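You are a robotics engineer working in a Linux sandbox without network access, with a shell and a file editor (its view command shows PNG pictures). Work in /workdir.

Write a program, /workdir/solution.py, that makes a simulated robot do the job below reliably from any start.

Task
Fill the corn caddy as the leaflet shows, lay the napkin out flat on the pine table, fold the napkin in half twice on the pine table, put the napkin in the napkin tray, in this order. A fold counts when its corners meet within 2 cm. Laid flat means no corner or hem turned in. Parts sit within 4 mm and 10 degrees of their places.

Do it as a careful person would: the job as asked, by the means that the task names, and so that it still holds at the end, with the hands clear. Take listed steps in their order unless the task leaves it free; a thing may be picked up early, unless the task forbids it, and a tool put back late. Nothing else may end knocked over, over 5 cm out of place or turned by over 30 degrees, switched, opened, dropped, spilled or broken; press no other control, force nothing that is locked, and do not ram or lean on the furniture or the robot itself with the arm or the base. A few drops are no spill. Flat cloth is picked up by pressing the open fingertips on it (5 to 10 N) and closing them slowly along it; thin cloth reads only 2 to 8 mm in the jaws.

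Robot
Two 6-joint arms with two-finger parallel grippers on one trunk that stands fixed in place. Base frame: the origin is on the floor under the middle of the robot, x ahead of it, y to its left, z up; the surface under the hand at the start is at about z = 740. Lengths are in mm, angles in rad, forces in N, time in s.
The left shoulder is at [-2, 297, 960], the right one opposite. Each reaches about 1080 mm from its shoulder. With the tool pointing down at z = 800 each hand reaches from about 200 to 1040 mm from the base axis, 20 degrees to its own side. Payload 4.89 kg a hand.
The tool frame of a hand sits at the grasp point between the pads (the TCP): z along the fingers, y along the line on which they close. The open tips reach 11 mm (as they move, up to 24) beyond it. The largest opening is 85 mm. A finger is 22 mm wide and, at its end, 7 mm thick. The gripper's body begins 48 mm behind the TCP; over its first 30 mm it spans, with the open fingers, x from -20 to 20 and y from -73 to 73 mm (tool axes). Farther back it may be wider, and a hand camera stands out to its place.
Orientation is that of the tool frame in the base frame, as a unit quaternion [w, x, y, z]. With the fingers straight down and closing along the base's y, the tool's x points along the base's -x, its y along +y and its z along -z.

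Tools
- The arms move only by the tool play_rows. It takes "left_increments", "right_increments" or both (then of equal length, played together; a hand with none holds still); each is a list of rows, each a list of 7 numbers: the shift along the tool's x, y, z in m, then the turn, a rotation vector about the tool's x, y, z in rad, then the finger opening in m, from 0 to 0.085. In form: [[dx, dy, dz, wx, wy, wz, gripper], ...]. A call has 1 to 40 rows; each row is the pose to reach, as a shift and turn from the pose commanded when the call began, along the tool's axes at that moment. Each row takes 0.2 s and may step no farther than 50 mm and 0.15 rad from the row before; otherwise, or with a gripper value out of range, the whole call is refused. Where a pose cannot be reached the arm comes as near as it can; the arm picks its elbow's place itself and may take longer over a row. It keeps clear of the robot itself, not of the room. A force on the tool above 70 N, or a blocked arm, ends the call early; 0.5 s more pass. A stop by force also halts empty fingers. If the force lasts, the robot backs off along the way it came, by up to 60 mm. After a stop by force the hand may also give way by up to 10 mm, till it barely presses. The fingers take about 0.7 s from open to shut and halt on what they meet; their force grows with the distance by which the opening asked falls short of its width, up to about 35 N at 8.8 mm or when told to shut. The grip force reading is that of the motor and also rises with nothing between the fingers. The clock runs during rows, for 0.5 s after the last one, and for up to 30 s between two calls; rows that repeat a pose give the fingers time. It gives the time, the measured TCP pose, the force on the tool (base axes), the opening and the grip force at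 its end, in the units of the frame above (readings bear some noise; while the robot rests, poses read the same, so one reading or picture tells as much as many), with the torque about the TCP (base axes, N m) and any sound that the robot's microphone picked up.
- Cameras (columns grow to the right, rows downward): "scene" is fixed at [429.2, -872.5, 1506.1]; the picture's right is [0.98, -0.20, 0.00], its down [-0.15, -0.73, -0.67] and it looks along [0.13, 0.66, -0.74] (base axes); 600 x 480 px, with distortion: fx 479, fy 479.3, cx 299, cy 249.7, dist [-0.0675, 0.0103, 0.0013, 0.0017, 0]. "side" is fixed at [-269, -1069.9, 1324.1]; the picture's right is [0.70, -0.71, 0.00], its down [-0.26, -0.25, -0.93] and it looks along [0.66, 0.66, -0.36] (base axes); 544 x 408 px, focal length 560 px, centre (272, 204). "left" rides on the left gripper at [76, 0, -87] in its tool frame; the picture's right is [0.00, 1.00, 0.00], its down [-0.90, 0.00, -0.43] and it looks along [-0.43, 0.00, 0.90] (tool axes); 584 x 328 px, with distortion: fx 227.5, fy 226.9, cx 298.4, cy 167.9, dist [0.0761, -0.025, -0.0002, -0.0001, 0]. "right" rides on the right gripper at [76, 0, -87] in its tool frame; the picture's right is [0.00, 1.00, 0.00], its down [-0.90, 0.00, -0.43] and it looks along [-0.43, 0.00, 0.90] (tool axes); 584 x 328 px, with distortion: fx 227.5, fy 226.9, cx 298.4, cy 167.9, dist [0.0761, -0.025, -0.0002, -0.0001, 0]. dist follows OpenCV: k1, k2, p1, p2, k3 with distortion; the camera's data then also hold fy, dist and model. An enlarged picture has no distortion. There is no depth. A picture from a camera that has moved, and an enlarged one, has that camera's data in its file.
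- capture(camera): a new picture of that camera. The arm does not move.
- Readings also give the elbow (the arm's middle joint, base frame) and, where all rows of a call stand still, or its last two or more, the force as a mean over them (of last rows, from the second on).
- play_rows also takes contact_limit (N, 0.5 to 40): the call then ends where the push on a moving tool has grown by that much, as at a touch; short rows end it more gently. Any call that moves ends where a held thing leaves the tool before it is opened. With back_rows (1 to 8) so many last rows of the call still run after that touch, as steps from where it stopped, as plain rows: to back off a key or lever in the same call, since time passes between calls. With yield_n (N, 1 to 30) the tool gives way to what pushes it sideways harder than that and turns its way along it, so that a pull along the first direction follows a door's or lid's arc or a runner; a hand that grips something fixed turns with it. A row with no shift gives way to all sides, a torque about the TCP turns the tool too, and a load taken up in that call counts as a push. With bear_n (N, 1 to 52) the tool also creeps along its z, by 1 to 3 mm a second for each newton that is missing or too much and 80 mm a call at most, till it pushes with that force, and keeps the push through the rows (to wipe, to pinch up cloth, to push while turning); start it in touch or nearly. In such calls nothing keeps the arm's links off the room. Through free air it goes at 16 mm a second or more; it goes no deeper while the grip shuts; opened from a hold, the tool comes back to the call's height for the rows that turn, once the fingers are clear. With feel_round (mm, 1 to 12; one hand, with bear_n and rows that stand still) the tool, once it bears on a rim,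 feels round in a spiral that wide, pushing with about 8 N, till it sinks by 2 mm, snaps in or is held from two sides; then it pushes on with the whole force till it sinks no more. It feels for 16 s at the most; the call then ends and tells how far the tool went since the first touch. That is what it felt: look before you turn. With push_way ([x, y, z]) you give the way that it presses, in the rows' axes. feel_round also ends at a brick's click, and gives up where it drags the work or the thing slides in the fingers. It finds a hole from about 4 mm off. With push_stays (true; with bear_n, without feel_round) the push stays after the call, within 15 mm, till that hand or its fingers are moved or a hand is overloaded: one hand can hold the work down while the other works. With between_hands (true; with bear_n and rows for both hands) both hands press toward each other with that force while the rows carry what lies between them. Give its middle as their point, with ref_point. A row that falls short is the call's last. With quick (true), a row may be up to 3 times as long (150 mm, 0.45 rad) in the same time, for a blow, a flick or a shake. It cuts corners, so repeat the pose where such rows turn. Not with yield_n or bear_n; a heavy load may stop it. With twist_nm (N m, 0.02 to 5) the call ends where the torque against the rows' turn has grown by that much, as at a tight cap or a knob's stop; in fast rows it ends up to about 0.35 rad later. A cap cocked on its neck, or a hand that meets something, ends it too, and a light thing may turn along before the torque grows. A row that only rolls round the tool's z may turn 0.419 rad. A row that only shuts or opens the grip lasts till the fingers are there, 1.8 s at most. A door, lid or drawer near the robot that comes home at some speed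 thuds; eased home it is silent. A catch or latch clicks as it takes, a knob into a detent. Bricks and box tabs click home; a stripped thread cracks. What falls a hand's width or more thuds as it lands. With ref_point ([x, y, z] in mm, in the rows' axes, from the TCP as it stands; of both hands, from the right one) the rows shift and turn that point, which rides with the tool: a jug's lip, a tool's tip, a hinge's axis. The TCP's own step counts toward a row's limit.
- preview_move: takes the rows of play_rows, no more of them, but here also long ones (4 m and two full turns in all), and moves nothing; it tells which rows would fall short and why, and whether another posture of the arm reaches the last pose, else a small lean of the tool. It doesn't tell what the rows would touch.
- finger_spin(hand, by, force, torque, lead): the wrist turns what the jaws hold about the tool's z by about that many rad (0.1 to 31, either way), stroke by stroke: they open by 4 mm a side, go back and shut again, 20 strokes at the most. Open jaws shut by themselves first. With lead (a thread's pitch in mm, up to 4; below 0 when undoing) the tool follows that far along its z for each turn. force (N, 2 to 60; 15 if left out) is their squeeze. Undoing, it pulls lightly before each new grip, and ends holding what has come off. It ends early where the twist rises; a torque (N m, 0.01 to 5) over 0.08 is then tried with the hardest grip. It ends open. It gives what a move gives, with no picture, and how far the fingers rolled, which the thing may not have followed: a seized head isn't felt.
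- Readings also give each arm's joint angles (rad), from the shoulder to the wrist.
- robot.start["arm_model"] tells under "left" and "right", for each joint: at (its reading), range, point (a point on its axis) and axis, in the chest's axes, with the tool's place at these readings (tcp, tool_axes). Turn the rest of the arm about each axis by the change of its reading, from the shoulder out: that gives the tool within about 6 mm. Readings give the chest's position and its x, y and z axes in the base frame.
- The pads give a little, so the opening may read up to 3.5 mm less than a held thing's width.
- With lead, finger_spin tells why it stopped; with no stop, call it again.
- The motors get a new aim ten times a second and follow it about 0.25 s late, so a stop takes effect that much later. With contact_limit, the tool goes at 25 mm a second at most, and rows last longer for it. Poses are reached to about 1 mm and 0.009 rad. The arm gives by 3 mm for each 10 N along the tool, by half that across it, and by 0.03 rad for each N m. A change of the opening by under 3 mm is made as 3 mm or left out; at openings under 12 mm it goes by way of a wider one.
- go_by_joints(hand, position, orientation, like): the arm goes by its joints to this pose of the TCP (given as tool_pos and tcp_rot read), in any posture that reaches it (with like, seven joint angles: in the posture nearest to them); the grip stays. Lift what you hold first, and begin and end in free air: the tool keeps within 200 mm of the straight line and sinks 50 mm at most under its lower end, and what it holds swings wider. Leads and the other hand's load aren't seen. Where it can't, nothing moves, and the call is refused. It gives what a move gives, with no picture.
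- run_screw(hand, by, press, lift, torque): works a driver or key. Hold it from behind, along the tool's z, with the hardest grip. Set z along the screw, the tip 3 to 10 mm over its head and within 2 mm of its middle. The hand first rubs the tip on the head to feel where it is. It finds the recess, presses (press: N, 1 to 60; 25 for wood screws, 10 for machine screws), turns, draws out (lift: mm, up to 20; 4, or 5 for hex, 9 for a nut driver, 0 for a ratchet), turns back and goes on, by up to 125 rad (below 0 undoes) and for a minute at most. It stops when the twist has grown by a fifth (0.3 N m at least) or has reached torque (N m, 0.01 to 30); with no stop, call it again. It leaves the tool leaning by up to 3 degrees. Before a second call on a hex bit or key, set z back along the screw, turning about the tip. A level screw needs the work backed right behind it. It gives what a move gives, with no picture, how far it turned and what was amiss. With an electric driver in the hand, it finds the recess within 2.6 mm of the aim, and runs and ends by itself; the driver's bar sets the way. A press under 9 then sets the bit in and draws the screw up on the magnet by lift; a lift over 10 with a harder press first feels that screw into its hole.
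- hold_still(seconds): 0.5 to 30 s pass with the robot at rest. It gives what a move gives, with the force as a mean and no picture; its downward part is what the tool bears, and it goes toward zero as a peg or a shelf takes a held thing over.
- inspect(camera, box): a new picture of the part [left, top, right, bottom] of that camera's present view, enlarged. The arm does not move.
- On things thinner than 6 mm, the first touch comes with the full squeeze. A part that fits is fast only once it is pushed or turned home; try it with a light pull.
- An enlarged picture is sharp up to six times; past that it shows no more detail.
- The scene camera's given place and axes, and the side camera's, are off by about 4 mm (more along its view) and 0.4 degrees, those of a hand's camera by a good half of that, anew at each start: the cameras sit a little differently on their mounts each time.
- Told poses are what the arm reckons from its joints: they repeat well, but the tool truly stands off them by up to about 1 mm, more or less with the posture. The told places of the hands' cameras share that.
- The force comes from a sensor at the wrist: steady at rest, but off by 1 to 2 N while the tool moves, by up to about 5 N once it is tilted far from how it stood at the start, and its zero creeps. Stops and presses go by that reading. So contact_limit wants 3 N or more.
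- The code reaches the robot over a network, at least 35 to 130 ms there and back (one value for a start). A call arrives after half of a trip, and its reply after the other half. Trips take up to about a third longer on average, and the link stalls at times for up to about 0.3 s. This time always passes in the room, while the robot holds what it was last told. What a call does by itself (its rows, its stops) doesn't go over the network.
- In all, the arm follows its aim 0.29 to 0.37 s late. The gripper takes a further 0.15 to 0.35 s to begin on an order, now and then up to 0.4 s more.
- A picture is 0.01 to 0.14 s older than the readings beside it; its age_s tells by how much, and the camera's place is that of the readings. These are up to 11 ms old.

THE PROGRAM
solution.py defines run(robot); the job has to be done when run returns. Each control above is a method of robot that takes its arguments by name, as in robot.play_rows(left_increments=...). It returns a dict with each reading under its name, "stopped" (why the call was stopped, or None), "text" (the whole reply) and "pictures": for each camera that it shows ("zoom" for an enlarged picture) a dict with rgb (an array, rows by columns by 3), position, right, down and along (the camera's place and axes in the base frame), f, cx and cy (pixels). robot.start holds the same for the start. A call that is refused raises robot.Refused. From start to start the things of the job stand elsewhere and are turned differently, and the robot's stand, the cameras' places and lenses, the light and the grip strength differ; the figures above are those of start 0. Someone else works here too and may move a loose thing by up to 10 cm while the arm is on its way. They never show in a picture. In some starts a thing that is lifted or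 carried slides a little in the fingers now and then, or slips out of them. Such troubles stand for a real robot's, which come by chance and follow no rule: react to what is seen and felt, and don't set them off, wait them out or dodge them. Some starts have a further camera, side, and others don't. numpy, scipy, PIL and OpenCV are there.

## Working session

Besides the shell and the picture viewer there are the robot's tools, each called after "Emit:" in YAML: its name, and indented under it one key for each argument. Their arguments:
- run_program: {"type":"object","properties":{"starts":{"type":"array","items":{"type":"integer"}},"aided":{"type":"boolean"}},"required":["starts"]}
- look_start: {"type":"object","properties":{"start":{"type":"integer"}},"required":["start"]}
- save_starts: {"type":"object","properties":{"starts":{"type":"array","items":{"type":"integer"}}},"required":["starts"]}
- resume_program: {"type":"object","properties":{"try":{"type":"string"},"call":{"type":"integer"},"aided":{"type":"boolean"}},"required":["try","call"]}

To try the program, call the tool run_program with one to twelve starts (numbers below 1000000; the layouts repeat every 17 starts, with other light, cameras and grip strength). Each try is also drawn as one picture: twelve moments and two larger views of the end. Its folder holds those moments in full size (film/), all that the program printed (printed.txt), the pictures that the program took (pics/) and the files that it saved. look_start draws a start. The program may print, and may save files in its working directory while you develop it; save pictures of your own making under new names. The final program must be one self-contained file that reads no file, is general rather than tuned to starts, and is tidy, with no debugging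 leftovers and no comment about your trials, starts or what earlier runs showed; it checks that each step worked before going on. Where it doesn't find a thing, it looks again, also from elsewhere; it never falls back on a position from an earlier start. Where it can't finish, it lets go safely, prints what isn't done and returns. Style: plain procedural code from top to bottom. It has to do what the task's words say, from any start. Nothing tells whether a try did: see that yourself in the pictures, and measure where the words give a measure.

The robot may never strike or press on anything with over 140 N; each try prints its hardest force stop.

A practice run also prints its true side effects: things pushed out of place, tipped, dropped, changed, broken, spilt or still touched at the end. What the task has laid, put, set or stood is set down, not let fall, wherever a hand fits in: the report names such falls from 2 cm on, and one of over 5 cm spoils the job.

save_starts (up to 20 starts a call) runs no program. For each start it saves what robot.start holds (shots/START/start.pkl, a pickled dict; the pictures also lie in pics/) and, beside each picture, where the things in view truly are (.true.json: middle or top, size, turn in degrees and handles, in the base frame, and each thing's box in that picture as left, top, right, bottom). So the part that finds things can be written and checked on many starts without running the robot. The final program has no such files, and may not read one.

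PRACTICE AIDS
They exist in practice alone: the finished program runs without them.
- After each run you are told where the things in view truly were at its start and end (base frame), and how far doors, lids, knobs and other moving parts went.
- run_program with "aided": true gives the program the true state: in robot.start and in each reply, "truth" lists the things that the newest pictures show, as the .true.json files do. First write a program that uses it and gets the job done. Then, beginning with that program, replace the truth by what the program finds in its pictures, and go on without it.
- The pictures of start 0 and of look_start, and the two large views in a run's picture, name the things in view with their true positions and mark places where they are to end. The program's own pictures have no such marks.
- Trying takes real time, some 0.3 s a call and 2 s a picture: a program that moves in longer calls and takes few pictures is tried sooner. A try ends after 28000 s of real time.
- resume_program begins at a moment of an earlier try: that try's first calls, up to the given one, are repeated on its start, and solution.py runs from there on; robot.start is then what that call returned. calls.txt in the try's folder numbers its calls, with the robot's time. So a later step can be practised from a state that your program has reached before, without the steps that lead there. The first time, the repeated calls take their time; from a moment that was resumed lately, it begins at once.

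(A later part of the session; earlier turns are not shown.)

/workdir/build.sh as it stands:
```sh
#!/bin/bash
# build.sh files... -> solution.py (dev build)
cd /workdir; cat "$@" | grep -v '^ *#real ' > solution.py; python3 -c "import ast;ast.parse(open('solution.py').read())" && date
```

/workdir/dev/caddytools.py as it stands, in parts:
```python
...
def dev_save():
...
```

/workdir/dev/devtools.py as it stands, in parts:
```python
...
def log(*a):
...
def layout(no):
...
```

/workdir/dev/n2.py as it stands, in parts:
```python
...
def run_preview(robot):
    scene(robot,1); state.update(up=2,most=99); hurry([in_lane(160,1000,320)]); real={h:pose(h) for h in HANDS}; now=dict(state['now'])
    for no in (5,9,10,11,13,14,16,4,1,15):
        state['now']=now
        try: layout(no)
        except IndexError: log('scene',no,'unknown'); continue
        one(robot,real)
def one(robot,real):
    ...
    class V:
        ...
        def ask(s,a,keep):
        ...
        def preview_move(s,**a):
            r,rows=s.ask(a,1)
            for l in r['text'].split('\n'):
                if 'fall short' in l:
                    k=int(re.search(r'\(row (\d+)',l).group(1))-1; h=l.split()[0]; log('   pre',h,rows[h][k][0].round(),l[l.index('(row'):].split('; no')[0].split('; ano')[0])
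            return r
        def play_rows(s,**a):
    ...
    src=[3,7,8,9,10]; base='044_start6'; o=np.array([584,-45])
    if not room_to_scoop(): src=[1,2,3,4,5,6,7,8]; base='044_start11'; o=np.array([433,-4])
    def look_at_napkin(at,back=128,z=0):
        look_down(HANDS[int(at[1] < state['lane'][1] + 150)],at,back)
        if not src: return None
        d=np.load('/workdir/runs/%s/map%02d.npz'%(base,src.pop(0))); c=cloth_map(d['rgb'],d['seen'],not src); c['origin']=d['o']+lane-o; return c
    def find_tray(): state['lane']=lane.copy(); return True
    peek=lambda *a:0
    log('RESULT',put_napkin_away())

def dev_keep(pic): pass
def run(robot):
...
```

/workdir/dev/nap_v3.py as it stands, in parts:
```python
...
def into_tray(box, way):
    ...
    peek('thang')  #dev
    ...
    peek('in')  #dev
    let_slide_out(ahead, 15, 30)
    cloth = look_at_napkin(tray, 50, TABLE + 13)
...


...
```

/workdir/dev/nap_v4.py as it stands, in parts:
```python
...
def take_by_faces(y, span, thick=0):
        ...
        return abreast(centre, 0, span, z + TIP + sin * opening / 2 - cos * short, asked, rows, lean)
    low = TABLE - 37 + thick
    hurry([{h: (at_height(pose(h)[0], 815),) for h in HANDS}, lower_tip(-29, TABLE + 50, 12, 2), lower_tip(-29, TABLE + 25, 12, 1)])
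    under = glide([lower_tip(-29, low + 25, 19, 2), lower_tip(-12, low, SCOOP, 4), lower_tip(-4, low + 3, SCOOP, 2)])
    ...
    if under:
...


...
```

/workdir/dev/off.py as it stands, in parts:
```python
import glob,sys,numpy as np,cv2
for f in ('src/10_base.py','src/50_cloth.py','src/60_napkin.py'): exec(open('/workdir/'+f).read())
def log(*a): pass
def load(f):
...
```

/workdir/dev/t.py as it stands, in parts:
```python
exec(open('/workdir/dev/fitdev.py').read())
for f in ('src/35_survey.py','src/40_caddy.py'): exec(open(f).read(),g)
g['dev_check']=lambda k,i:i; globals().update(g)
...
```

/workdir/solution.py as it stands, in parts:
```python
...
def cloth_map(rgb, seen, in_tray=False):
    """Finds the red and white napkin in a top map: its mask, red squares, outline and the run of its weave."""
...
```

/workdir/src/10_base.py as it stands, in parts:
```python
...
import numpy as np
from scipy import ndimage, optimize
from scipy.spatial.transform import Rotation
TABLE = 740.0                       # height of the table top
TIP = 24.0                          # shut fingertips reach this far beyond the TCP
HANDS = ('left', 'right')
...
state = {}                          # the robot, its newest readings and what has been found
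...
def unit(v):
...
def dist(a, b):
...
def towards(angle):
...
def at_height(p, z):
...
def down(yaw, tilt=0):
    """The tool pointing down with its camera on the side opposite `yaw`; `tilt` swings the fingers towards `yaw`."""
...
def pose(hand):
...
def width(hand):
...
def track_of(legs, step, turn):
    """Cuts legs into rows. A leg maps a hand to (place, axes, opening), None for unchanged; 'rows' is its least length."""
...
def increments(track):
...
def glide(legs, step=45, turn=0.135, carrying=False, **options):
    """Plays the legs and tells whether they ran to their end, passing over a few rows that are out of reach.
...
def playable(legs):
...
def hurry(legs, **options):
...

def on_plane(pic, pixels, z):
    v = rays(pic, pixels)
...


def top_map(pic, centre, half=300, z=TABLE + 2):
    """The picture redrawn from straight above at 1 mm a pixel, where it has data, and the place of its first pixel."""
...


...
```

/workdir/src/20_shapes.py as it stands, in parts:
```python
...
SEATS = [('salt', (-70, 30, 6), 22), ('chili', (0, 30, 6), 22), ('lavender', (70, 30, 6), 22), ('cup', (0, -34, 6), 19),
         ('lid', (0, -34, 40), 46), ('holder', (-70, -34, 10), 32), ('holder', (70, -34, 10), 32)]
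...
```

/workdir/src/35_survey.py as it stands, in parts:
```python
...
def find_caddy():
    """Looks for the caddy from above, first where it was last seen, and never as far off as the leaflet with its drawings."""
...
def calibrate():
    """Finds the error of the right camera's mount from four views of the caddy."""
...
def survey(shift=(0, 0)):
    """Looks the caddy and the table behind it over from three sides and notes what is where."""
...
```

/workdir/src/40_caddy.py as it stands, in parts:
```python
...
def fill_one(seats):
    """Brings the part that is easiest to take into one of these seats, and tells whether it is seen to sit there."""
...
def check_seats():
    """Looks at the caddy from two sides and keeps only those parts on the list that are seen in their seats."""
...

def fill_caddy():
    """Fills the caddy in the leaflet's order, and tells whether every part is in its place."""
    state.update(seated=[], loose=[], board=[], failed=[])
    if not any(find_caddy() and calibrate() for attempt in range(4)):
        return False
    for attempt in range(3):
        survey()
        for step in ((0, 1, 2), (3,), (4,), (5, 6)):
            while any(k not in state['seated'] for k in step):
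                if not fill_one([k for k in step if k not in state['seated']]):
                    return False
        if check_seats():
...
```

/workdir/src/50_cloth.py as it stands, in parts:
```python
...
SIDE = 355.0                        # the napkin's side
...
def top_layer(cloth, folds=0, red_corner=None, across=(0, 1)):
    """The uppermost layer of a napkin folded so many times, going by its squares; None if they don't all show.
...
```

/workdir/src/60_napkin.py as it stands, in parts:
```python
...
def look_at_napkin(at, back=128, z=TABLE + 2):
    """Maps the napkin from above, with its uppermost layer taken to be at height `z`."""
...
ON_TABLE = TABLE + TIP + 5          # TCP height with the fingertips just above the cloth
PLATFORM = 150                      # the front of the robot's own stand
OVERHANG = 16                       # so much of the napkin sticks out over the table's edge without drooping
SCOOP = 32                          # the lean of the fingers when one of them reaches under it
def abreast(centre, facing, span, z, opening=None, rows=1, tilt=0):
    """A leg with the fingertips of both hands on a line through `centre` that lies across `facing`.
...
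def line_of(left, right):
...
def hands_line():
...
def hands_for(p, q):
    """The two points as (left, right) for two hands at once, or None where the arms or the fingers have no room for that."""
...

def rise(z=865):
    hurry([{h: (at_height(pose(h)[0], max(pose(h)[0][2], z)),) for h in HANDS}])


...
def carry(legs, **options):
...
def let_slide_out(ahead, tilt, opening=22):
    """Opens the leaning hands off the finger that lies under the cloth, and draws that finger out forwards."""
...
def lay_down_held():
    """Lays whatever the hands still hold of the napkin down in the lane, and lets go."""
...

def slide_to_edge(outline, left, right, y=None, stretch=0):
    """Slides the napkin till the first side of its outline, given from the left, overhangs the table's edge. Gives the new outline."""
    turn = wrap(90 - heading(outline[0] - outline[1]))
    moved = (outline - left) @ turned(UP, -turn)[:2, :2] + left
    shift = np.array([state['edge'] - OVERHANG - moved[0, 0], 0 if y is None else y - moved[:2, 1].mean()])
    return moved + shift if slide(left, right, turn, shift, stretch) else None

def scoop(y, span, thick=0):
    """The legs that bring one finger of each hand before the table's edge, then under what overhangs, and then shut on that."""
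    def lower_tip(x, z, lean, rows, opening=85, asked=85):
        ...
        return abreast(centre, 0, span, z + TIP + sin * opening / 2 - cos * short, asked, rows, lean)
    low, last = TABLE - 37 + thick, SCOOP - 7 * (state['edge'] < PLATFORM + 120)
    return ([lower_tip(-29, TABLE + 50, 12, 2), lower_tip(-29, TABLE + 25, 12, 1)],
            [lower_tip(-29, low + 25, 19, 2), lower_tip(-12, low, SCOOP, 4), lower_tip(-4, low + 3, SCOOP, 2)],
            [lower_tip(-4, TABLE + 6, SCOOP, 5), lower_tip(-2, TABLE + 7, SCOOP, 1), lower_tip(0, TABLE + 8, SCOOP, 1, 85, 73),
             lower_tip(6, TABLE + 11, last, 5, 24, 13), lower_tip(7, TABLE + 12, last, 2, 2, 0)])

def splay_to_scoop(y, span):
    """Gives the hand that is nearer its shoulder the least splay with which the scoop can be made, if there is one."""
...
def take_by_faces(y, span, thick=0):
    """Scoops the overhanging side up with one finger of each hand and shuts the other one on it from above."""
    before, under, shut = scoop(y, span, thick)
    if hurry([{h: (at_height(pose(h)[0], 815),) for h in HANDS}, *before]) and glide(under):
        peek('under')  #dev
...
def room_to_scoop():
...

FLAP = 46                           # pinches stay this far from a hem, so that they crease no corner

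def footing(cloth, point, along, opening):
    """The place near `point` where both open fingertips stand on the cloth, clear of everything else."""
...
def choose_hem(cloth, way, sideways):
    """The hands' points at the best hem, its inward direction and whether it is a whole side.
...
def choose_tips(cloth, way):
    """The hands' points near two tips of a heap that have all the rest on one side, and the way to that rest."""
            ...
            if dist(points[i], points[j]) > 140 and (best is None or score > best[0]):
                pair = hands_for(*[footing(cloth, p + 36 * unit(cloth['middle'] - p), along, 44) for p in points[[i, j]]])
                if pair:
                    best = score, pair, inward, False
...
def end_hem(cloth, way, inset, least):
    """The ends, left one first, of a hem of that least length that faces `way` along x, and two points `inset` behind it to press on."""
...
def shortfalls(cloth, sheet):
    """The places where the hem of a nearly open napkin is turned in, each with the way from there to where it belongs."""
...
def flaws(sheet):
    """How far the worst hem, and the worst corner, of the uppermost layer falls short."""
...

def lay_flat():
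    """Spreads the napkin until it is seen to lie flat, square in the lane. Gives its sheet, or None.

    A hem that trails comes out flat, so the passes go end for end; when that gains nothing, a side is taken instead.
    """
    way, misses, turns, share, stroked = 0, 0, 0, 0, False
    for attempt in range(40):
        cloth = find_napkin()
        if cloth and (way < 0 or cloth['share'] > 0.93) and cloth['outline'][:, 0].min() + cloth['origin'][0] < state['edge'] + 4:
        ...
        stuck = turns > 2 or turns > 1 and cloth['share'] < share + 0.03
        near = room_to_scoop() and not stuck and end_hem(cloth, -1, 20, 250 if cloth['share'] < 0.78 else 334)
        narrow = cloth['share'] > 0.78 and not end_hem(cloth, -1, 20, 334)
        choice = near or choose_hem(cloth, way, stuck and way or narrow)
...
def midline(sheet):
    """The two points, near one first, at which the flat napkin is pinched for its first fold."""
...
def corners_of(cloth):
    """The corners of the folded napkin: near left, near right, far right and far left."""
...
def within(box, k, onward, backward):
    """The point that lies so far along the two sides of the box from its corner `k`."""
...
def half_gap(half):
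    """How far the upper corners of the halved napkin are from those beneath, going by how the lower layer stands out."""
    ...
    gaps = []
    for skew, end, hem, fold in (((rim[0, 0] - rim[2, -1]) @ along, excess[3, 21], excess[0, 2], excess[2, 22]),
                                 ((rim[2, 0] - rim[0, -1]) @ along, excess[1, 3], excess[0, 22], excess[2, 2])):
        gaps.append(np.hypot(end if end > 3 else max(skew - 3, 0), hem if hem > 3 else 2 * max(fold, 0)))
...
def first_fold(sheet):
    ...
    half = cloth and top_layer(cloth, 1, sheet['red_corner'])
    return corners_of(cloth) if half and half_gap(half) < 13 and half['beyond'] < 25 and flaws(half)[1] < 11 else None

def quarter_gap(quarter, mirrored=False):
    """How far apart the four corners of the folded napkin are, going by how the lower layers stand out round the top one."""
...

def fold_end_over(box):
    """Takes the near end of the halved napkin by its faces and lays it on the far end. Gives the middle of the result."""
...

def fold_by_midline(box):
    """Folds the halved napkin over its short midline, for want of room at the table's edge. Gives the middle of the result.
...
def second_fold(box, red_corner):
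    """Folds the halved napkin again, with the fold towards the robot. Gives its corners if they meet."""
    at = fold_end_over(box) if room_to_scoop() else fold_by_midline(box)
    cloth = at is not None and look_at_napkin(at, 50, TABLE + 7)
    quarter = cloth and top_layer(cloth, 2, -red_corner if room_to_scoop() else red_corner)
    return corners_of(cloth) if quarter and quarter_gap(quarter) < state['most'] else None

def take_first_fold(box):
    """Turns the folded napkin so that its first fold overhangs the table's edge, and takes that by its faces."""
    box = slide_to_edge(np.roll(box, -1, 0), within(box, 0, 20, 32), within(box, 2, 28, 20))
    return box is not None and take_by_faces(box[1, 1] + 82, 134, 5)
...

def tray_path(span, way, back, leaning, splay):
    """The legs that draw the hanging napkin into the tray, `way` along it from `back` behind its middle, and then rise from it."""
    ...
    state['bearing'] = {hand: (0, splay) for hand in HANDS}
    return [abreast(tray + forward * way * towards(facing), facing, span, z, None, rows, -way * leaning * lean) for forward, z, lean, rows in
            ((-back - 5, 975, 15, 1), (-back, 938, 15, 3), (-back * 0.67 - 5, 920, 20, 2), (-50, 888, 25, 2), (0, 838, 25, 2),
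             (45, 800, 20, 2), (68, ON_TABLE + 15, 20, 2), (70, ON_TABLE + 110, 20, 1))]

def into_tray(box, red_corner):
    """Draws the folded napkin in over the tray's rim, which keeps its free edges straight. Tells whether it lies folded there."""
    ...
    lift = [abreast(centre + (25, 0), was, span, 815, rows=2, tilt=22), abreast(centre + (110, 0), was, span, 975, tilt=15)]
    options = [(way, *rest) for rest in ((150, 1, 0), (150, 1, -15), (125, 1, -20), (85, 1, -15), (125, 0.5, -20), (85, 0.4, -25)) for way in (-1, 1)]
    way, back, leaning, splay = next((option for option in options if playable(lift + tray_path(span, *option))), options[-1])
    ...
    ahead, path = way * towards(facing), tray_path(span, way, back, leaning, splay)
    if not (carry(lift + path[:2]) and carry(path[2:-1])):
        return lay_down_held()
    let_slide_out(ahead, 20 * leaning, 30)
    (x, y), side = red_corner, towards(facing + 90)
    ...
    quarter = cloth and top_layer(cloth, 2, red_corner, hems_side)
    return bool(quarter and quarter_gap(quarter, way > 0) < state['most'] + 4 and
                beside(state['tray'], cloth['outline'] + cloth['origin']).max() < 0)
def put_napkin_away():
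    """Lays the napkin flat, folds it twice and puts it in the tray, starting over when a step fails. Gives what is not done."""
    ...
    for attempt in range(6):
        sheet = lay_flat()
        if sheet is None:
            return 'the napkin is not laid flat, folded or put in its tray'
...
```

```bash
cd /workdir; cat src/35_survey.py; grep -n "^def " src/20_shapes.py src/30_finding.py
```

```text
# ---------------------------------------------------------------- surveying the table

CRUISE = 892.0                      # TCP height at which the hand and its load clear everything on the table
MOST_YAW = 135                      # the right wrist's safe range either way


def yaw_of(R):
    return wrap(heading(R[:, 1]) - 90)


def route(p, R, opening=None):
    """The right hand's way to above `p` at cruising height, with the wrist turning through the middle of its range."""
    p0, R0 = pose('right')
    legs = [{'right': (at_height(p0, CRUISE),)}] if p0[2] < CRUISE - 8 else []
    if abs(yaw_of(R) - yaw_of(R0)) > 60 or dist(p, p0) > 250:
        between = (p0 + p) / 2
        out = between[:2] - ARM_AXIS['right']
        legs.append({'right': (at_height(ARM_AXIS['right'] + unit(out) * max(dist(out, 0), 310), max(between[2], CRUISE)),
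                               down((yaw_of(R) + yaw_of(R0)) / 2))})
    return legs + [{'right': (at_height(p, max(p[2], CRUISE - 8)), R, opening)}, {'right': ()}]


def reachable(p, R):
    out = dist((p - 242 * R[:, 2])[:2], ARM_AXIS['right'])
    return abs(yaw_of(R)) <= MOST_YAW and 215 < out < 860 and (out > 370 or playable(route(p, R) + [{'right': (p,)}]))


def aim_at(target, yaw, back, height, tilt=0):
    """Holds the right hand's camera `height` above the table and `back` from the target, looking along `yaw`."""
    R = down(yaw, tilt)
    hurry(route(at_height(target[:2] - back * towards(yaw), TABLE + height) - R @ (76, 0, -87), R, 85))


def find_caddy():
    """Looks for the caddy from above, first where it was last seen, and never as far off as the leaflet with its drawings."""
    last = [state['caddy']['p'][:2]] if 'caddy' in state else []
    for spot in last + [(410, -380), (500, -380), (450, -120), (450, -640)]:
        aim_at(np.maximum(spot, (400, -700)), 0, 70, 400)
        pic = photo()
        caddy = find_base('caddy', [pic], np.add(pic['position'], (50, 0, 0)), 230)
        if caddy:
            state['caddy'] = caddy
            return True
    return False


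def calibrate():
    """Finds the error of the right camera's mount from four views of the caddy."""
    caddy, pics = state['caddy'], []
    for yaw, back, height, tilt in ((100, 260, 330, 20), (100, 70, 270, 0), (0, 60, 270, 0), (-100, 70, 270, 0)):
        aim_at(caddy['p'], yaw, back, height, tilt)
        pics.append(photo(surround([caddy], 22)))
    caddy, error = find_base('caddy', pics, caddy['p'], 150) or caddy, state['mount']['right']
    stiffness = 1 / np.array([20, 20, 0.1, 0.001, 0.001, 0.1, 3, 3, 4, 0.008, 0.008, 0.008]) ** 2
    for reach in (10, 6, 3, 2, 1.5):
        found = [edges_near(caddy, mount(pic, error), reach, []) for pic in pics]
        if not all(found):
            return False
        slopes = [np.c_[lever(f, middle(caddy), np.eye(3)), -lever(f, pic['position'], pic['tool'][1])] for f, pic in zip(found, pics)]
        x = match_edges(found, slopes, stiffness, np.r_[0, 0, TABLE - caddy['p'][2], 0, 0, 0, -error], reach)[0]
        caddy, error = nudged(caddy, x, middle(caddy), np.eye(3)), error + x[6:]
    views = [fit(caddy, [mount(pic, error)], FLAT, (2,)) for pic in pics]
    log('calib', error[:3].round(1), np.degrees(error[3:]).round(2), np.round([(v['met'], dist(v['p'], caddy['p'])) for v in views], 2).ravel())  #dev
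    if any(view['met'] < 0.45 or dist(view['p'], caddy['p']) > 1 for view in views):
        return False
    state['mount']['right'], state['caddy'] = error, thing('caddy', at_height(caddy['p'], TABLE), turned(UP, heading(caddy['R'][:, 0])))
    return True


def seat_of(k):
    return thing(SEATS[k][0], placed(state['caddy'], SEATS[k][1]), np.eye(3))


def known_things(but=None):
    loose = [item for item in state['loose'] if item is not but]
    return [state['caddy'], *state['board'], *[seat_of(k) for k in state['seated']], *loose]


def table_edge(pics):
    """The x of the table's edge next to the robot: the first long step to darker on the way from the caddy."""
    steps = []
    for pic in pics:
        rgb, seen, origin = top_map(pic, state['caddy']['p'], 300, TABLE - 1)
        light = smooth(np.log(rgb.mean(2) + 6), 2)
        usable = ~grow(~seen | (light < np.percentile(light[seen], 80) - 1.3), 8)
        steps.append(np.where(usable, np.gradient(light, axis=1), 0)[np.r_[:170, 430:600], :290])
    step = np.percentile(np.vstack(steps), 85, axis=0)
    peaks = np.flatnonzero((step == ndimage.maximum_filter1d(step, 15)) & (step >= min(0.022, step.max())))
    return origin[0] + peaks[-1] + 4


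def covered_cells(pics, known):
    """The cells of the table where no picture shows bare pine or a known thing."""
    X, Y = np.meshgrid(np.arange(240), np.arange(350))
    cells = np.dstack([CORNER + (np.dstack([X, Y]) + 0.5) * CELL, np.full(X.shape, TABLE + 2)])
    covered = cells[..., 0] > state['edge'] + 11
    for pic in pics:
        other = pic['shades'][..., SHADES.index('wood')] < 0.4
        for item in known:
            other &= ~silhouette(pic, item)
        seen = (unit(cells - pic['position']) @ pic['along'] > 0.58) & in_view(pic, cells.reshape(-1, 3)).reshape(X.shape)
        covered &= cv2.morphologyEx(np.uint8(sample(other, project(pic, cells)) | ~seen), cv2.MORPH_CLOSE, disc(2)) > 0
    return cv2.morphologyEx(np.uint8(covered), cv2.MORPH_OPEN, disc(2))


def survey(shift=(0, 0)):
    """Looks the caddy and the table behind it over from three sides and notes what is where."""
    centre = state['caddy']['p'] + (165 + shift[0], shift[1] - 10, 0)
    field = centre + np.array([(x, y, 20) for x in (-195, 195) for y in (-200, 200)])
    wide, close = [], []
    for yaw, back, tilt in ((-90, 300, 18), (0, 170, 6), (90, 300, 18)):
        aim_at(centre, yaw, back, 470, tilt)
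        wide.append(photo())
        close.append(photo(field))
    read_survey(wide, close, centre)


def read_survey(wide, close, centre):
    caddy = find_base('caddy', wide + close, state['caddy']['p'], 200) or state['caddy']
    board = find_base('board', wide + close, centre, 250)
    state.update(caddy=caddy, board=[board] if board else [], loose=[])
    state['edge'] = state.get('edge') or table_edge(wide)
    state['barred'] = cv2.morphologyEx(covered_cells(wide, known_things()), cv2.MORPH_OPEN, disc(9)) > 0
    state['barred'][:, int((state['edge'] + DEPTH) / CELL):] = True
    for item in known_things():
        account_for(item, close)
    open_seats = [k for k in range(len(SEATS)) if k not in state['seated']]
    for k in sorted(open_seats, key=lambda k: ['cup', 'lid', 'lavender', 'chili', 'holder', 'salt'].index(SEATS[k][0])):
        item = find_part(SEATS[k][0], close, centre, 340, known_things(), [seat_of(j) for j in open_seats if SEATS[j][0] == SEATS[k][0]])
        item = dev_check(SEATS[k][0], item)  #dev
        if item:
            state['loose'].append(item)
            account_for(item, close)
    state['covered'] = covered_cells(wide, known_things())


def relief(centre, but=None, half=330):
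    """The heights of everything round `centre` at 1 mm a pixel, as they are and widened by 2, 4 and 7 mm, and their origin."""
    origin = np.round(centre[:2]) - half
    places = origin + np.dstack(np.meshgrid(np.arange(2 * half), np.arange(2 * half)))
    top = np.float32(TABLE + np.maximum(8 * cell_at(state['covered'], places),
                                        np.minimum(2 * (places[..., 0] - state['edge'] - DEPTH), 280)))
    for item in known_things(but):
        points = placed(item, SHAPES[item['kind']]['skin'][:, :3])
        px = np.round(points[:, :2] - origin).astype(int)
        there = ((px >= 0) & (px < 2 * half)).all(1)
        np.maximum.at(top, (px[there, 1], px[there, 0]), points[there, 2] + 0.5)
    top = cv2.morphologyEx(top, cv2.MORPH_CLOSE, disc(5))
    return [top, *[cv2.dilate(top, disc(r)) for r in (2, 4, 7)]], origin


def hand_points(opening):
    """Points on the hand's surface, dense on its fingertips."""
    points = []
    for k, (low, high) in enumerate(hand_boxes(opening)):
        counts = ((high - low) / (4 if k in (0, 1, 4, 5) else 12)).astype(int) + 2
        grid = np.stack(np.meshgrid(*[np.linspace(a, b, n) for a, b, n in zip(low, high, counts)]), -1).reshape(-1, 3)
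        points.append(grid[(grid[:, 2] == high[2]) | (grid[:, 0] == low[0]) | (grid[:, 0] == high[0])])
    return np.vstack(points)


def crowding(ground, p, R, opening):
    """How badly the hand at this pose is hemmed in: 0 with room to spare, over 10 where it would touch."""
    maps, origin = ground
    key = ('hand', round(opening))
    if key not in state:
        state[key] = hand_points(opening)
    points = state[key] @ R.T + p
    depths = [(sample(heights, points[:, :2] - origin) + 0.7 - points[:, 2]).max() for heights in maps]
    return sum(weight * (np.clip(depth, 0, 2) / 2 + np.clip(depth, 0, 40) / 80) for weight, depth in zip((20, 6, 2, 0.7), depths))
src/20_shapes.py:8:def lathe(profile, at=(0, 0), sides=40):
src/20_shapes.py:33:def rectangle(length, breadth, z, wall, top, line=0):
src/20_shapes.py:42:def slab(length, breadth, height, shade, rim=0):
src/20_shapes.py:52:def shape_of(*pieces):
src/20_shapes.py:60:def shaker(shade):
src/20_shapes.py:65:def ring(at, bore, height, shade):
src/20_shapes.py:70:def post(at, foot, height, shade):
src/20_shapes.py:94:def thing(kind, place, axes):
src/20_shapes.py:98:def placed(item, points):
src/20_shapes.py:102:def middle(item):
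src/20_shapes.py:106:def inside(item, points):
src/20_shapes.py:117:def hidden(points, eye, items):
src/20_shapes.py:129:def reach_of_tips(opening):
src/20_shapes.py:133:def hand_boxes(opening):
src/20_shapes.py:143:def behind_fingers(pic, points):
src/20_shapes.py:154:def in_view(pic, points):
src/20_shapes.py:159:def colours_at(image, px):
src/20_shapes.py:164:def edges_near(item, pic, reach, others):
src/20_shapes.py:190:def match_edges(found, slopes, stiffness, pull, reach):
src/20_shapes.py:204:def lever(f, centre, axes):
src/20_shapes.py:209:def nudged(item, x, centre, axes):
src/20_shapes.py:214:def fit(item, pics, play, reaches=(5, 2), others=(), axes=np.eye(3)):
src/30_finding.py:9:def cell_at(cells, places):
src/30_finding.py:13:def ramp(value, low, high):
src/30_finding.py:17:def develop(pic):
src/30_finding.py:41:def mount(pic, error):
src/30_finding.py:49:def photo(points=None, hand='right'):
src/30_finding.py:66:def surround(items, margin):
src/30_finding.py:71:def visible_spots(item, pic, others=()):
src/30_finding.py:80:def likeness(item, shifts, pics):
src/30_finding.py:90:def silhouette(pic, item, shade=None):
src/30_finding.py:99:def account_for(item, pics):
src/30_finding.py:106:def patches(shade, pics, centre, half, heights, size, most):
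src/30_finding.py:129:def resting(kind, axes, spot):
src/30_finding.py:135:def search(kind, near, z, postures, span, pics):
src/30_finding.py:147:def rated(item, pics, others=()):
src/30_finding.py:163:def believable(item, others):
src/30_finding.py:178:def find_base(kind, pics, centre, half):
src/30_finding.py:190:def support(point, bases):
src/30_finding.py:199:def postures_of(tilts, step):
src/30_finding.py:203:def best_of(rough, pics, known):
src/30_finding.py:209:def find_part(kind, pics, centre, half, known, guesses=()):
```

```bash
cd /workdir && cp src/60_napkin.py dev/nap_v5.py && python3 - <<'E'
p='src/60_napkin.py'; s=open(p).read()
def rep(a,b):
    global s
    assert s.count(a)==1,(a,s.count(a)); s=s.replace(a,b)
rep("OVERHANG = 16 ","OVERHANG = 19 ")
rep("    low, last = TABLE - 37 + thick, SCOOP - 7 * (state['edge'] < PLATFORM + 120)\n","    low = TABLE - 37 + thick\n")
rep("lower_tip(6, TABLE + 11, last, 5, 24, 13), lower_tip(7, TABLE + 12, last, 2, 2, 0)])","lower_tip(6, TABLE + 11, SCOOP, 5, 24, 13), lower_tip(7, TABLE + 12, SCOOP, 2, 2, 0)])")
rep("hurry([{h: (at_height(pose(h)[0], 815),) for h in HANDS}, *before])","hurry([risen(815), *before])")
rep('''def rise(z=865):
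    hurry([{h: (at_height(pose(h)[0], max(pose(h)[0][2], z)),) for h in HANDS}])
''','''def risen(z):
    return {h: (at_height(pose(h)[0], max(pose(h)[0][2], z)),) for h in HANDS}


def rise(z=865):
    hurry([risen(z)])
''')
rep("end_hem(cloth, -1, 20, 250 if","end_hem(cloth, -1, 24, 250 if")
rep("not end_hem(cloth, -1, 20, 334)","not end_hem(cloth, -1, 24, 334)")
rep("""                pair = hands_for(*[footing(cloth, p + 36 * unit(cloth['middle'] - p), along, 44) for p in points[[i, j]]])
""","""                inset = 36 if dist(points[i], points[j]) > 190 else 20
                pair = hands_for(*[footing(cloth, p + inset * unit(cloth['middle'] - p), along, 44) for p in points[[i, j]]])
""")
rep('''def lay_flat():
    """Spreads the napkin until it is seen to lie flat, square in the lane. Gives its sheet, or None.

    A hem that trails comes out flat, so the passes go end for end; when that gains nothing, a side is taken instead.
    """
    way, misses, turns, share, stroked = 0, 0, 0, 0, False
    for attempt in range(40):
''','''def lay_flat(way):
    """Spreads the napkin, which was last drawn `way` along x, until it is seen to lie flat in the lane. Gives its sheet, or None.

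    A hem that trails comes out flat, so the passes go end for end; when that gains nothing, a side is taken instead.
    """
    misses, turns, share, stroked = 0, 0, 0, False
    while state['now']['clock'] < PATIENCE:
''')
rep("FLAP = 46 ","PATIENCE = 1100                     # seconds after which the napkin is not taken up anew\nFLAP = 46 ")
rep("""excess[3, 21], excess[0, 2], excess[2, 22]),""","""excess[3, 21], excess[0, 2], np.median(excess[2, 15:23])),""")
rep("""excess[1, 3], excess[0, 22], excess[2, 2])):""","""excess[1, 3], excess[0, 22], np.median(excess[2, 2:10]))):""")
rep("half['beyond'] < 25 and flaws(half)[1] < 11 else None","half['beyond'] < 25 and flaws(half)[1] < 11 and half['excess'][2, [0, -1]].min() > -8 else None")
a=s.index("def fold_end_over(box):"); b=s.index("def fold_by_midline")
s=s[:a]+'''def overhang_end(box, red_corner):
    """Slides the halved napkin till its near end is seen to overhang the table's edge. Gives its corners then."""
    for attempt in range(3):
        box = slide_to_edge(box, within(box, 0, 18, 29), within(box, 1, 29, 18))
        rise()
        cloth = box is not None and look_at_napkin(box.mean(0), 110, TABLE + 4)
        half = cloth and top_layer(cloth, 1, red_corner)
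        if not half:
            return None
        box = half['rim'][:, -1]
        log('overhang', (state['edge'] - box[:2, 0]).round())  #dev
        if np.abs(state['edge'] - OVERHANG - box[:2, 0]).max() < 6 + attempt:
            break
    return box


def fold_end_over(box, red_corner):
    """Takes the near end of the halved napkin by its faces and lays it on the far end. Gives the middle of the result."""
    box = overhang_end(box, red_corner)
    if box is None:
        return None
    hurry([abreast(box[:2].mean(0) + (60, 0), 0, 240, 950, 85)])
    if not take_by_faces(box[:2, 1].mean(), dist(*box[:2]) - 32):
        return lay_down_held()
    (centre, _, span), (end, facing, _) = hands_line(), line_of(box[3], box[2])
    way = end - 20 * towards(facing) - centre
    if not carry([abreast(centre + f * way, f * facing, span + 5, TABLE + TIP + z, None, rows, tilt) for f, z, tilt, rows in
                  ((0.1, 50, 24, 2), (0.43, 147, 10, 4), (0.53, 147, 0, 2), (0.72, 112, -15, 3), (0.87, 65, -25, 3), (1, 15, -30, 3))]):
        return lay_down_held()
    let_slide_out(towards(facing), 30)
    return end - (SIDE / 4, 0)


'''+s[b:]
rep("at = fold_end_over(box) if","at = fold_end_over(box, red_corner) if")
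rep("quarter_gap(quarter) < state['most'] else","quarter_gap(quarter) < 14.5 else")
rep("< state['most'] + 4 and","< 17.5 and")
rep("within(box, 0, 20, 32), within(box, 2, 28, 20))","within(box, 0, 20, 32), within(box, 2, 31, 20))")
rep("def tray_path(span, way, back, leaning, splay):","def tray_path(span, way, back, splay):")
rep("-way * leaning * lean) for forward","-way * lean) for forward")
rep("""((-back - 5, 975, 15, 1), (-back, 938, 15, 3), (-back * 0.67 - 5, 920, 20, 2), (-50, 888, 25, 2), (0, 838, 25, 2),
             (45, 800, 20, 2), (68, ON_TABLE + 15, 20, 2), (70, ON_TABLE + 110, 20, 1))]""",
"""((-back - 5, 975, 28, 1), (-back, 938, 28, 3), (-back * 0.6 - 8, 920, 28, 2), (-42, 888, 24, 2), (4, 838, 20, 2),
             (46, 800, 16, 2), (68, ON_TABLE + 15, 15, 2), (78, ON_TABLE + 110, 6, 1))]""")
a=s.index("    options = [(way, *rest) for rest in"); b=s.index("    if not (carry(lift + path[:2])")
s=s[:a]+'''    options = [(way, back, splay) for way, back in ((1, 140), (1, 115), (-1, 140), (-1, 115), (1, 90)) for splay in (0, -15)]
    way, back, splay = next(((way, back, splay) for way, back, splay in options if
                             playable(lift[1:] + tray_path(span - 5, way, back + 12, splay))), options[-2])
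    log('way', way, back, splay)  #dev
    ahead, path = way * towards(facing), tray_path(span, way, back, splay)
'''+s[b:]
rep("let_slide_out(ahead, 20 * leaning, 30)","let_slide_out(ahead, 15, 30)")
rep("        sheet = lay_flat()\n","        sheet = lay_flat(-1 if attempt else 0)\n")
open(p,'w').write(s)

p='src/40_caddy.py'; s=open(p).read()
a=s.index("def fill_caddy():")
s=s[:a]+'''def fill_caddy():
    """Fills the caddy's empty seats in the leaflet's order, and tells whether every part has been seen in its place."""
    for attempt in range(3):
        survey()
        for step in ((0, 1, 2), (3,), (4,), (5, 6)):
            while any(k not in state['seated'] for k in step):
                if not fill_one([k for k in step if k not in state['seated']]):
                    return False
        if attempt == 2 or check_seats():
            return True
'''
open(p,'w').write(s)
open('src/70_run.py','w').write('''

# ---------------------------------------------------------------- the job

def park_left():
    hurry([{'left': (at_height(pose('left')[0], 1080),)}, {'left': ((420, 430, 1080), down(-20), 85)}])


def empty_seats():
    return 'the caddy lacks: ' + ', '.join(SEATS[k][0] for k in range(len(SEATS)) if k not in state['seated'])


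def do_job():
    """Takes the steps in their order, and gives what is not done."""
    park_left()
    if not any(find_caddy() and calibrate() for attempt in range(4)):
        return 'the caddy was not found, so nothing was begun'
    if not fill_caddy():
        return empty_seats() + '; the napkin was left alone'
    log('CADDY', round(time.time() - state['t0']))  #dev
    undone = [put_napkin_away()]
    log('RESULT', undone[0])  #dev
    park_left()
    if not (check_seats() or fill_caddy()):
        undone.append(empty_seats())
    return '; '.join(filter(None, undone))


def set_down_and_clear():
    """Lowers each hand that grips something till it touches, opens it, and raises both."""
    for hand in HANDS:
        if 0.6 < width(hand) and state['opening'][hand] < width(hand) - 0.5:
            glide([{hand: (at_height(pose(hand)[0], ON_TABLE),)}], contact_limit=5)
            glide([{hand: (None, None, min(width(hand) + 25, 85)), 'rows': 4}])
    rise(950)


def run(robot):
    state.clear()
    state.update(robot=robot, now=robot.start, seated=[], loose=[], board=[], failed=[], bearing={})
    state['opening'] = {hand: min(width(hand), 85) for hand in HANDS}
    state['lenses'] = {hand: (robot.start['pictures'][hand], pose(hand)) for hand in HANDS}
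    state['mount'] = {hand: np.zeros(6) for hand in HANDS}
    state.update(truth=robot.start.get('truth'), t0=time.time())  #dev
    try:
        undone = do_job()
    except (robot.Refused, ValueError, IndexError, cv2.error) as error:
        import traceback; log('CRASH', traceback.format_exc())  #dev
        undone = f'the job was broken off ({error})'
    set_down_and_clear()
    print('Not done: ' + undone if undone else 'Done: the caddy is filled and the napkin lies folded in its tray.')
''')
p='src/10_base.py'; s=open(p).read()
rep("from scipy import ndimage, optimize","from scipy import ndimage")
a=s.index("def on_plane"); b=s.index("def top_map"); s=s[:a]+s[b:]
open(p,'w').write(s)
E
grep -n "rays(" src/*.py | head -3; grep -n "#real\|#dev" src/20*.py src/30*.py | cut -c1-170; sed -n 41,64p src/30_finding.py
cat > dev/r3.py <<'E'
def dev_keep(pic): pass
def run(robot):
    run_preview(robot)
E
python3 - <<'E'
s=open('/workdir/dev/n2.py').read()
s=s[:s.index('def dev_keep')]
s=s.replace("for no in (5,9,10,11,13,14,16,4,1,15):","for no in (5,9,10,11,13,14,16,4,1,15,8,7,0):")
s=s.replace("    log('RESULT',put_napkin_away())","""    y=lane[1]; E=state['edge']
    if room_to_scoop():
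        log('scoop',splay_to_scoop(y,317))
        state['bearing']={}
        state['robot'].play_rows(**increments(track_of([scoop(y+5,134,5)[2][0]],4000,7)))
    else: state['robot'].play_rows(**increments(track_of([abreast(lane-(130,0),0,150,770)],4000,7)))
    global take_first_fold, shove_up_fold
    take_first_fold=shove_up_fold=lambda b:True
    src.clear(); into_tray(None,(1,1))""")
s=s.replace("            r,rows=s.ask(a,1)\n            for l in r['text']","            r,rows=s.ask(a,1)\n            for l in r['text']")
open('/workdir/dev/r2b.py','w').write(s)
E
./build.sh src/*.py dev/devtools.py dev/caddytools.py dev/r2b.py dev/r3.py; python3 dev/names.py
```

```text
src/10_base.py:173:def rays(pic, pixels):
src/30_finding.py:62:    dev_keep(pic)  #dev
src/30_finding.py:168:    item['sunk'] = sunk  #dev
src/30_finding.py:205:    dev_found(rough and rough[0]['kind'], found)  #dev
def mount(pic, error):
    """Sets a hand camera's place and axes right by the error of its mount (shift and turn, in the tool frame)."""
    R = pic['tool'][1]
    pic['position'] = pic['told'][0] + R @ error[:3]
    pic['right'], pic['down'], pic['along'] = Rotation.from_rotvec(R @ error[3:]).apply(pic['told'][1:])
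    return pic


def photo(points=None, hand='right'):
    """A picture of a hand's camera: all of it, or enlarged so that it just holds the points."""
    p, R = pose(hand)
    if points is None:
        pic = capture(hand)
    else:
        first, (p0, R0) = state['lenses'][hand]
        px = project(first, (points - p) @ R @ R0.T + p0)
        size = np.array(first['rgb'].shape[1::-1], float)
        half = size * np.clip((np.ptp(px, axis=0) / size).max(), 1 / 6, 1) / 2
        centre = np.clip((px.min(0) + px.max(0)) / 2, half, size - half)
        pic = enlarge(hand, [*(centre - half), *(centre + half)])
    pic = {**pic, 'tool': (p, R), 'opening': width(hand), 'told': np.array([pic[k] for k in ('position', 'right', 'down', 'along')], float)}
    dev_keep(pic)  #dev
    return develop(mount(pic, state['mount'][hand]))

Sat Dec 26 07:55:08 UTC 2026
twice dev_keep
twice run
undefined traceback 2087
undefined glob 2165
undefined V 2234
unused ['rays', 'startno', 'shot', 'scene_shot', 'corner_shots', 'resumed', 'tray_view', 'counter', 'rel', 'dev_save']
```

```bash
cd /workdir && python3 - <<'E'
p='src/10_base.py'; s=open(p).read()
a=s.index("def rays"); b=s.index("def top_map"); s=s[:a]+s[b:]
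open(p,'w').write(s)
E
grep -n "rays\|on_plane" dev/devtools.py dev/caddytools.py src/*.py; ./build.sh src/*.py dev/devtools.py dev/caddytools.py dev/r2b.py dev/r3.py
```

```text
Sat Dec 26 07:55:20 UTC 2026
```

Emit:
run_program:
  starts: [1]
  aided: true

```text
start 1: the program ran to its end; ended at 7 s after 99 calls; force stops 0; side effects: none; picture: runs/052_start1/film.png
truly, at the start (base frame, mm): corn caddy middle [504.0, -323.0, 756.0], turned -90.0 degrees; salt shaker middle [671.0, -564.0, 757.0], turned 8.0 degrees; chili shaker middle [660.0, -464.0, 757.0], turned 171.0 degrees; lavender shaker middle [765.0, -459.0, 772.0], turned 2.0 degrees; butter cup middle [634.0, -326.0, 772.0], turned -105.0 degrees; butter cup lid middle [827.0, -289.0, 752.0], turned 101.0 degrees; corn holder middle [737.0, -273.0, 761.0], turned -146.0 degrees; corn holder middle [754.0, -222.0, 749.0], turned 2.0 degrees; napkin middle [686.0, 20.0, 762.0], its own corners [[660.0, -83.0, 741.0], [605.0, 23.0, 742.0], [780.0, 108.0, 741.0], [678.0, 28.0, 777.0]], 21% lying open; pine table top [798.0, -190.0, 740.0], turned 90.0 degrees; napkin tray top [548.0, 330.0, 746.0], turned -98.0 degrees; seasoning board middle [672.0, -307.0, 758.0], turned -90.0 degrees; napkin tray middle [548.0, 330.0, 755.0], turned -98.0 degrees
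truly, at the end (base frame, mm): corn caddy middle [504.0, -323.0, 756.0], turned -90.0 degrees; salt shaker middle [671.0, -564.0, 757.0], turned 8.0 degrees; chili shaker middle [660.0, -464.0, 757.0], turned 171.0 degrees; lavender shaker middle [765.0, -459.0, 772.0], turned 2.0 degrees; butter cup middle [634.0, -326.0, 772.0], turned -105.0 degrees; butter cup lid middle [827.0, -289.0, 752.0], turned 101.0 degrees; corn holder middle [737.0, -273.0, 761.0], turned -146.0 degrees; corn holder middle [754.0, -222.0, 749.0], turned 2.0 degrees; napkin middle [686.0, 20.0, 762.0], its own corners [[660.0, -83.0, 741.0], [605.0, 23.0, 742.0], [780.0, 108.0, 741.0], [678.0, 28.0, 777.0]], 21% lying open; pine table top [798.0, -190.0, 740.0], turned 90.0 degrees; napkin tray top [548.0, 330.0, 746.0], turned -98.0 degrees; napkin tray middle [548.0, 330.0, 755.0], turned -98.0 degrees; seasoning board middle [672.0, -307.0, 758.0], turned -90.0 degrees
```

```bash
cd /workdir; grep -E "scene|SHORT|splay|way|pre|scoop" runs/052_start1/log.txt | cut -c5-170 | sed -E "s/\(1 is at the shoulder\)//; s/the arm would meet //; s/ and [0-9.]+ rad//; s/short by //; s/   pre //; s/\.( |\])/\1/g; s/ +/ /g" | tr '\n' '|' | sed 's/|scene/\nscene/g'
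```

```text
scene 1 403.0 [633 -0] [548 330] -8
scene 5 403.0 [633 2] [577 358] 14|splay 0|scoop True|right [627 208 837] (row 13: joint 3 at its end ; 12.0 mm|way 1 140 -15
scene 9 303.0 [533 -48] [477 319] 23|right [ 310 -211 753] (row 8: the robot's body; 18.0 mm|right [ 295 -207 829] (row 20: the robot's body; 37.0 mm|splay 15|scoop True|way 1 140 0
scene 10 253.0 [ 483 -108] [435 234] 19|right [ 263 -271 810] (row 5: the robot's body; 46.0 mm|right [ 263 -268 812] (row 5: the robot's body; 25.0 mm|right [ 263 -265 787] (row 6: the robot's body; 21.0 mm|right [ 260 -262 755] (row 8: the robot's body; 8.0 mm|splay 28|scoop True|SHORT run right [ 279 -170 779] (row 7: the robot's body; 24.0 mm|way 1 140 0
scene 11 203.0 [433 -6] [349 335] 7|way 1 140 0
scene 13 253.0 [483 -78] [436 259] 0|right [ 263 -241 810] (row 5: the robot's body; 29.0 mm|right [ 263 -237 787] (row 6: the robot's body; 23.0 mm|right [ 260 -234 755] (row 8: the robot's body; 11.0 mm|splay 22|scoop True|way 1 140 0
scene 14 253.0 [483 18] [388 362] 2|left [262 181 769] (row 7: the robot's body; 9.0 mm|splay 8|scoop True|way 1 140 0
scene 16 303.0 [533 -92] [442 249] 5|right [ 313 -254 810] (row 5: the robot's body; 5.0 mm|right [ 311 -251 770] (row 7: the robot's body; 6.0 mm|right [ 328 -248 780] (row 19: the robot's body; 7.0 mm|splay 22|scoop True|way 1 140 0
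scene 4 403.0 [633 -5] [568 337] 10|splay 0|scoop True|way 1 140 0
scene 1 403.0 [633 -0] [548 330] -8|splay 0|scoop True|way 1 140 0
scene 15 353.0 [583 -59] [529 294] -16|right [ 346 -221 828] (row 20: the robot's body; 43.0 mm|splay 8|scoop True|way 1 140 0
scene 8 353.0 [ 583 -110] [535 238] 23|right [ 362 -273 769] (row 7: the robot's body; 3.0 mm|right [ 370 -269 737] (row 12: the robot's body; 4.0 mm|right [ 345 -266 830] (row 20: the robot's body; 22.0 mm|splay 22|scoop True|way 1 140 0
scene 7 403.0 [633 -53] [552 272] -5|splay 0|scoop True|way 1 140 0
scene 0 353.0 [583 -40] [516 309] -6|right [ 346 -203 828] (row 20: the robot's body; 14.0 mm|splay 8|scoop True|way 1 140 0|
```

```bash
cd /workdir && python3 - <<'E'
p='src/60_napkin.py'; s=open(p).read()
def rep(a,b):
    global s
    assert s.count(a)==1,(a,s.count(a)); s=s.replace(a,b)
rep("""def slide_to_edge(outline, left, right, y=None, stretch=0):
    \"\"\"Slides the napkin till the first side of its outline, given from the left, overhangs the table's edge. Gives the new outline.\"\"\"
""","""def slide_to_edge(outline, left, right, y=None, stretch=0):
    \"\"\"Slides the napkin till the first side of its outline, given from the left, overhangs the table's edge. Gives the new outline.

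    Unless that side's middle is to go to `y`, it only keeps far enough from the right shoulder to be scooped.
    \"\"\"
""")
rep("""    shift = np.array([state['edge'] - OVERHANG - moved[0, 0], 0 if y is None else y - moved[:2, 1].mean()])
""","""    at = moved[:2].mean(0)
    shift = (state['edge'] - OVERHANG, max(at[1], -72) if y is None else y) - at
""")
open(p,'w').write(s)
E
cat > dev/f1.py <<'E'
job=run
def run(robot):
    global dev_late
    dev_late=lambda: time.time()-state['t0']>4300
    try: job(robot)
    finally:
        state['kept']=[p for p in state.get('kept',[]) if p['clock']<state.get('caddy_done',1e9)]; dev_save()
E
sed -i "s/    log('CADDY', round(time.time() - state\['t0'\]))  #dev/    log('CADDY', round(time.time() - state['t0'])); state['caddy_done'] = state['now']['clock']  #dev/" src/70_run.py
./build.sh src/*.py dev/devtools.py dev/caddytools.py dev/f1.py; python3 dev/names.py
cat > dev/fuzz.py <<'E'
import glob,sys,traceback,numpy as np
from multiprocessing import Pool
exec(open('/workdir/solution.py').read())
def log(*a): pass
def one(f):
    no=int(f.split('start')[1].split('/')[0])%17
    try:
        layout(no); d=np.load(f); out=[]
        for tray in (False,True):
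            c=cloth_map(d['rgb'],d['seen'],tray)
            if not c: continue
            c['origin']=d['o']
            s=top_layer(c)
            if s: flaws(s); shortfalls(c,s); hands_for(*midline(s))
            for rc in ((1,1),(-1,1)):
                h=top_layer(c,1,np.array(rc)); h and half_gap(h); q=top_layer(c,2,np.array(rc)); q and quarter_gap(q)
            corners_of(c)
            if not tray:
                end_hem(c,-1,24,250); end_hem(c,1,12,260); a=choose_hem(c,1,0); b=choose_tips(c,-1)
                if not a and not b: out.append('nochoice %.2f'%c['share'])
        return f,out
    except Exception: return f,traceback.format_exc()[-400:]
fs=sorted(glob.glob('runs/0[45]*_start*/map*.npz'))
print(len(fs))
with Pool(8) as p:
    for f,o in p.imap(one,fs):
        if o: print(f,o)
E
nproc; time python3 dev/fuzz.py 2>&1 | tail -30
```

```text
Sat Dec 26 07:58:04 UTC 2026
twice run
undefined traceback 2084
undefined glob 2162
unused ['startno', 'shot', 'scene_shot', 'corner_shots', 'resumed', 'tray_view', 'counter', 'scene', 'rel']
2
235
runs/040_start0/map04.npz ['nochoice 0.27']
runs/044_start11/map08.npz ['nochoice 0.25']
runs/044_start6/map10.npz ['nochoice 0.26']
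runs/051_start10/map09.npz ['nochoice 0.27']
runs/051_start11/map12.npz ['nochoice 0.25']
runs/051_start12/map11.npz ['nochoice 0.26']
runs/051_start13/map07.npz ['nochoice 0.25']
runs/051_start16/map07.npz ['nochoice 0.26']
runs/051_start2/map10.npz ['nochoice 0.25']
runs/051_start6/map08.npz ['nochoice 0.26']
runs/051_start8/map16.npz ['nochoice 0.26']
real	1m9.137s
user	2m11.112s
sys	0m3.491s
```

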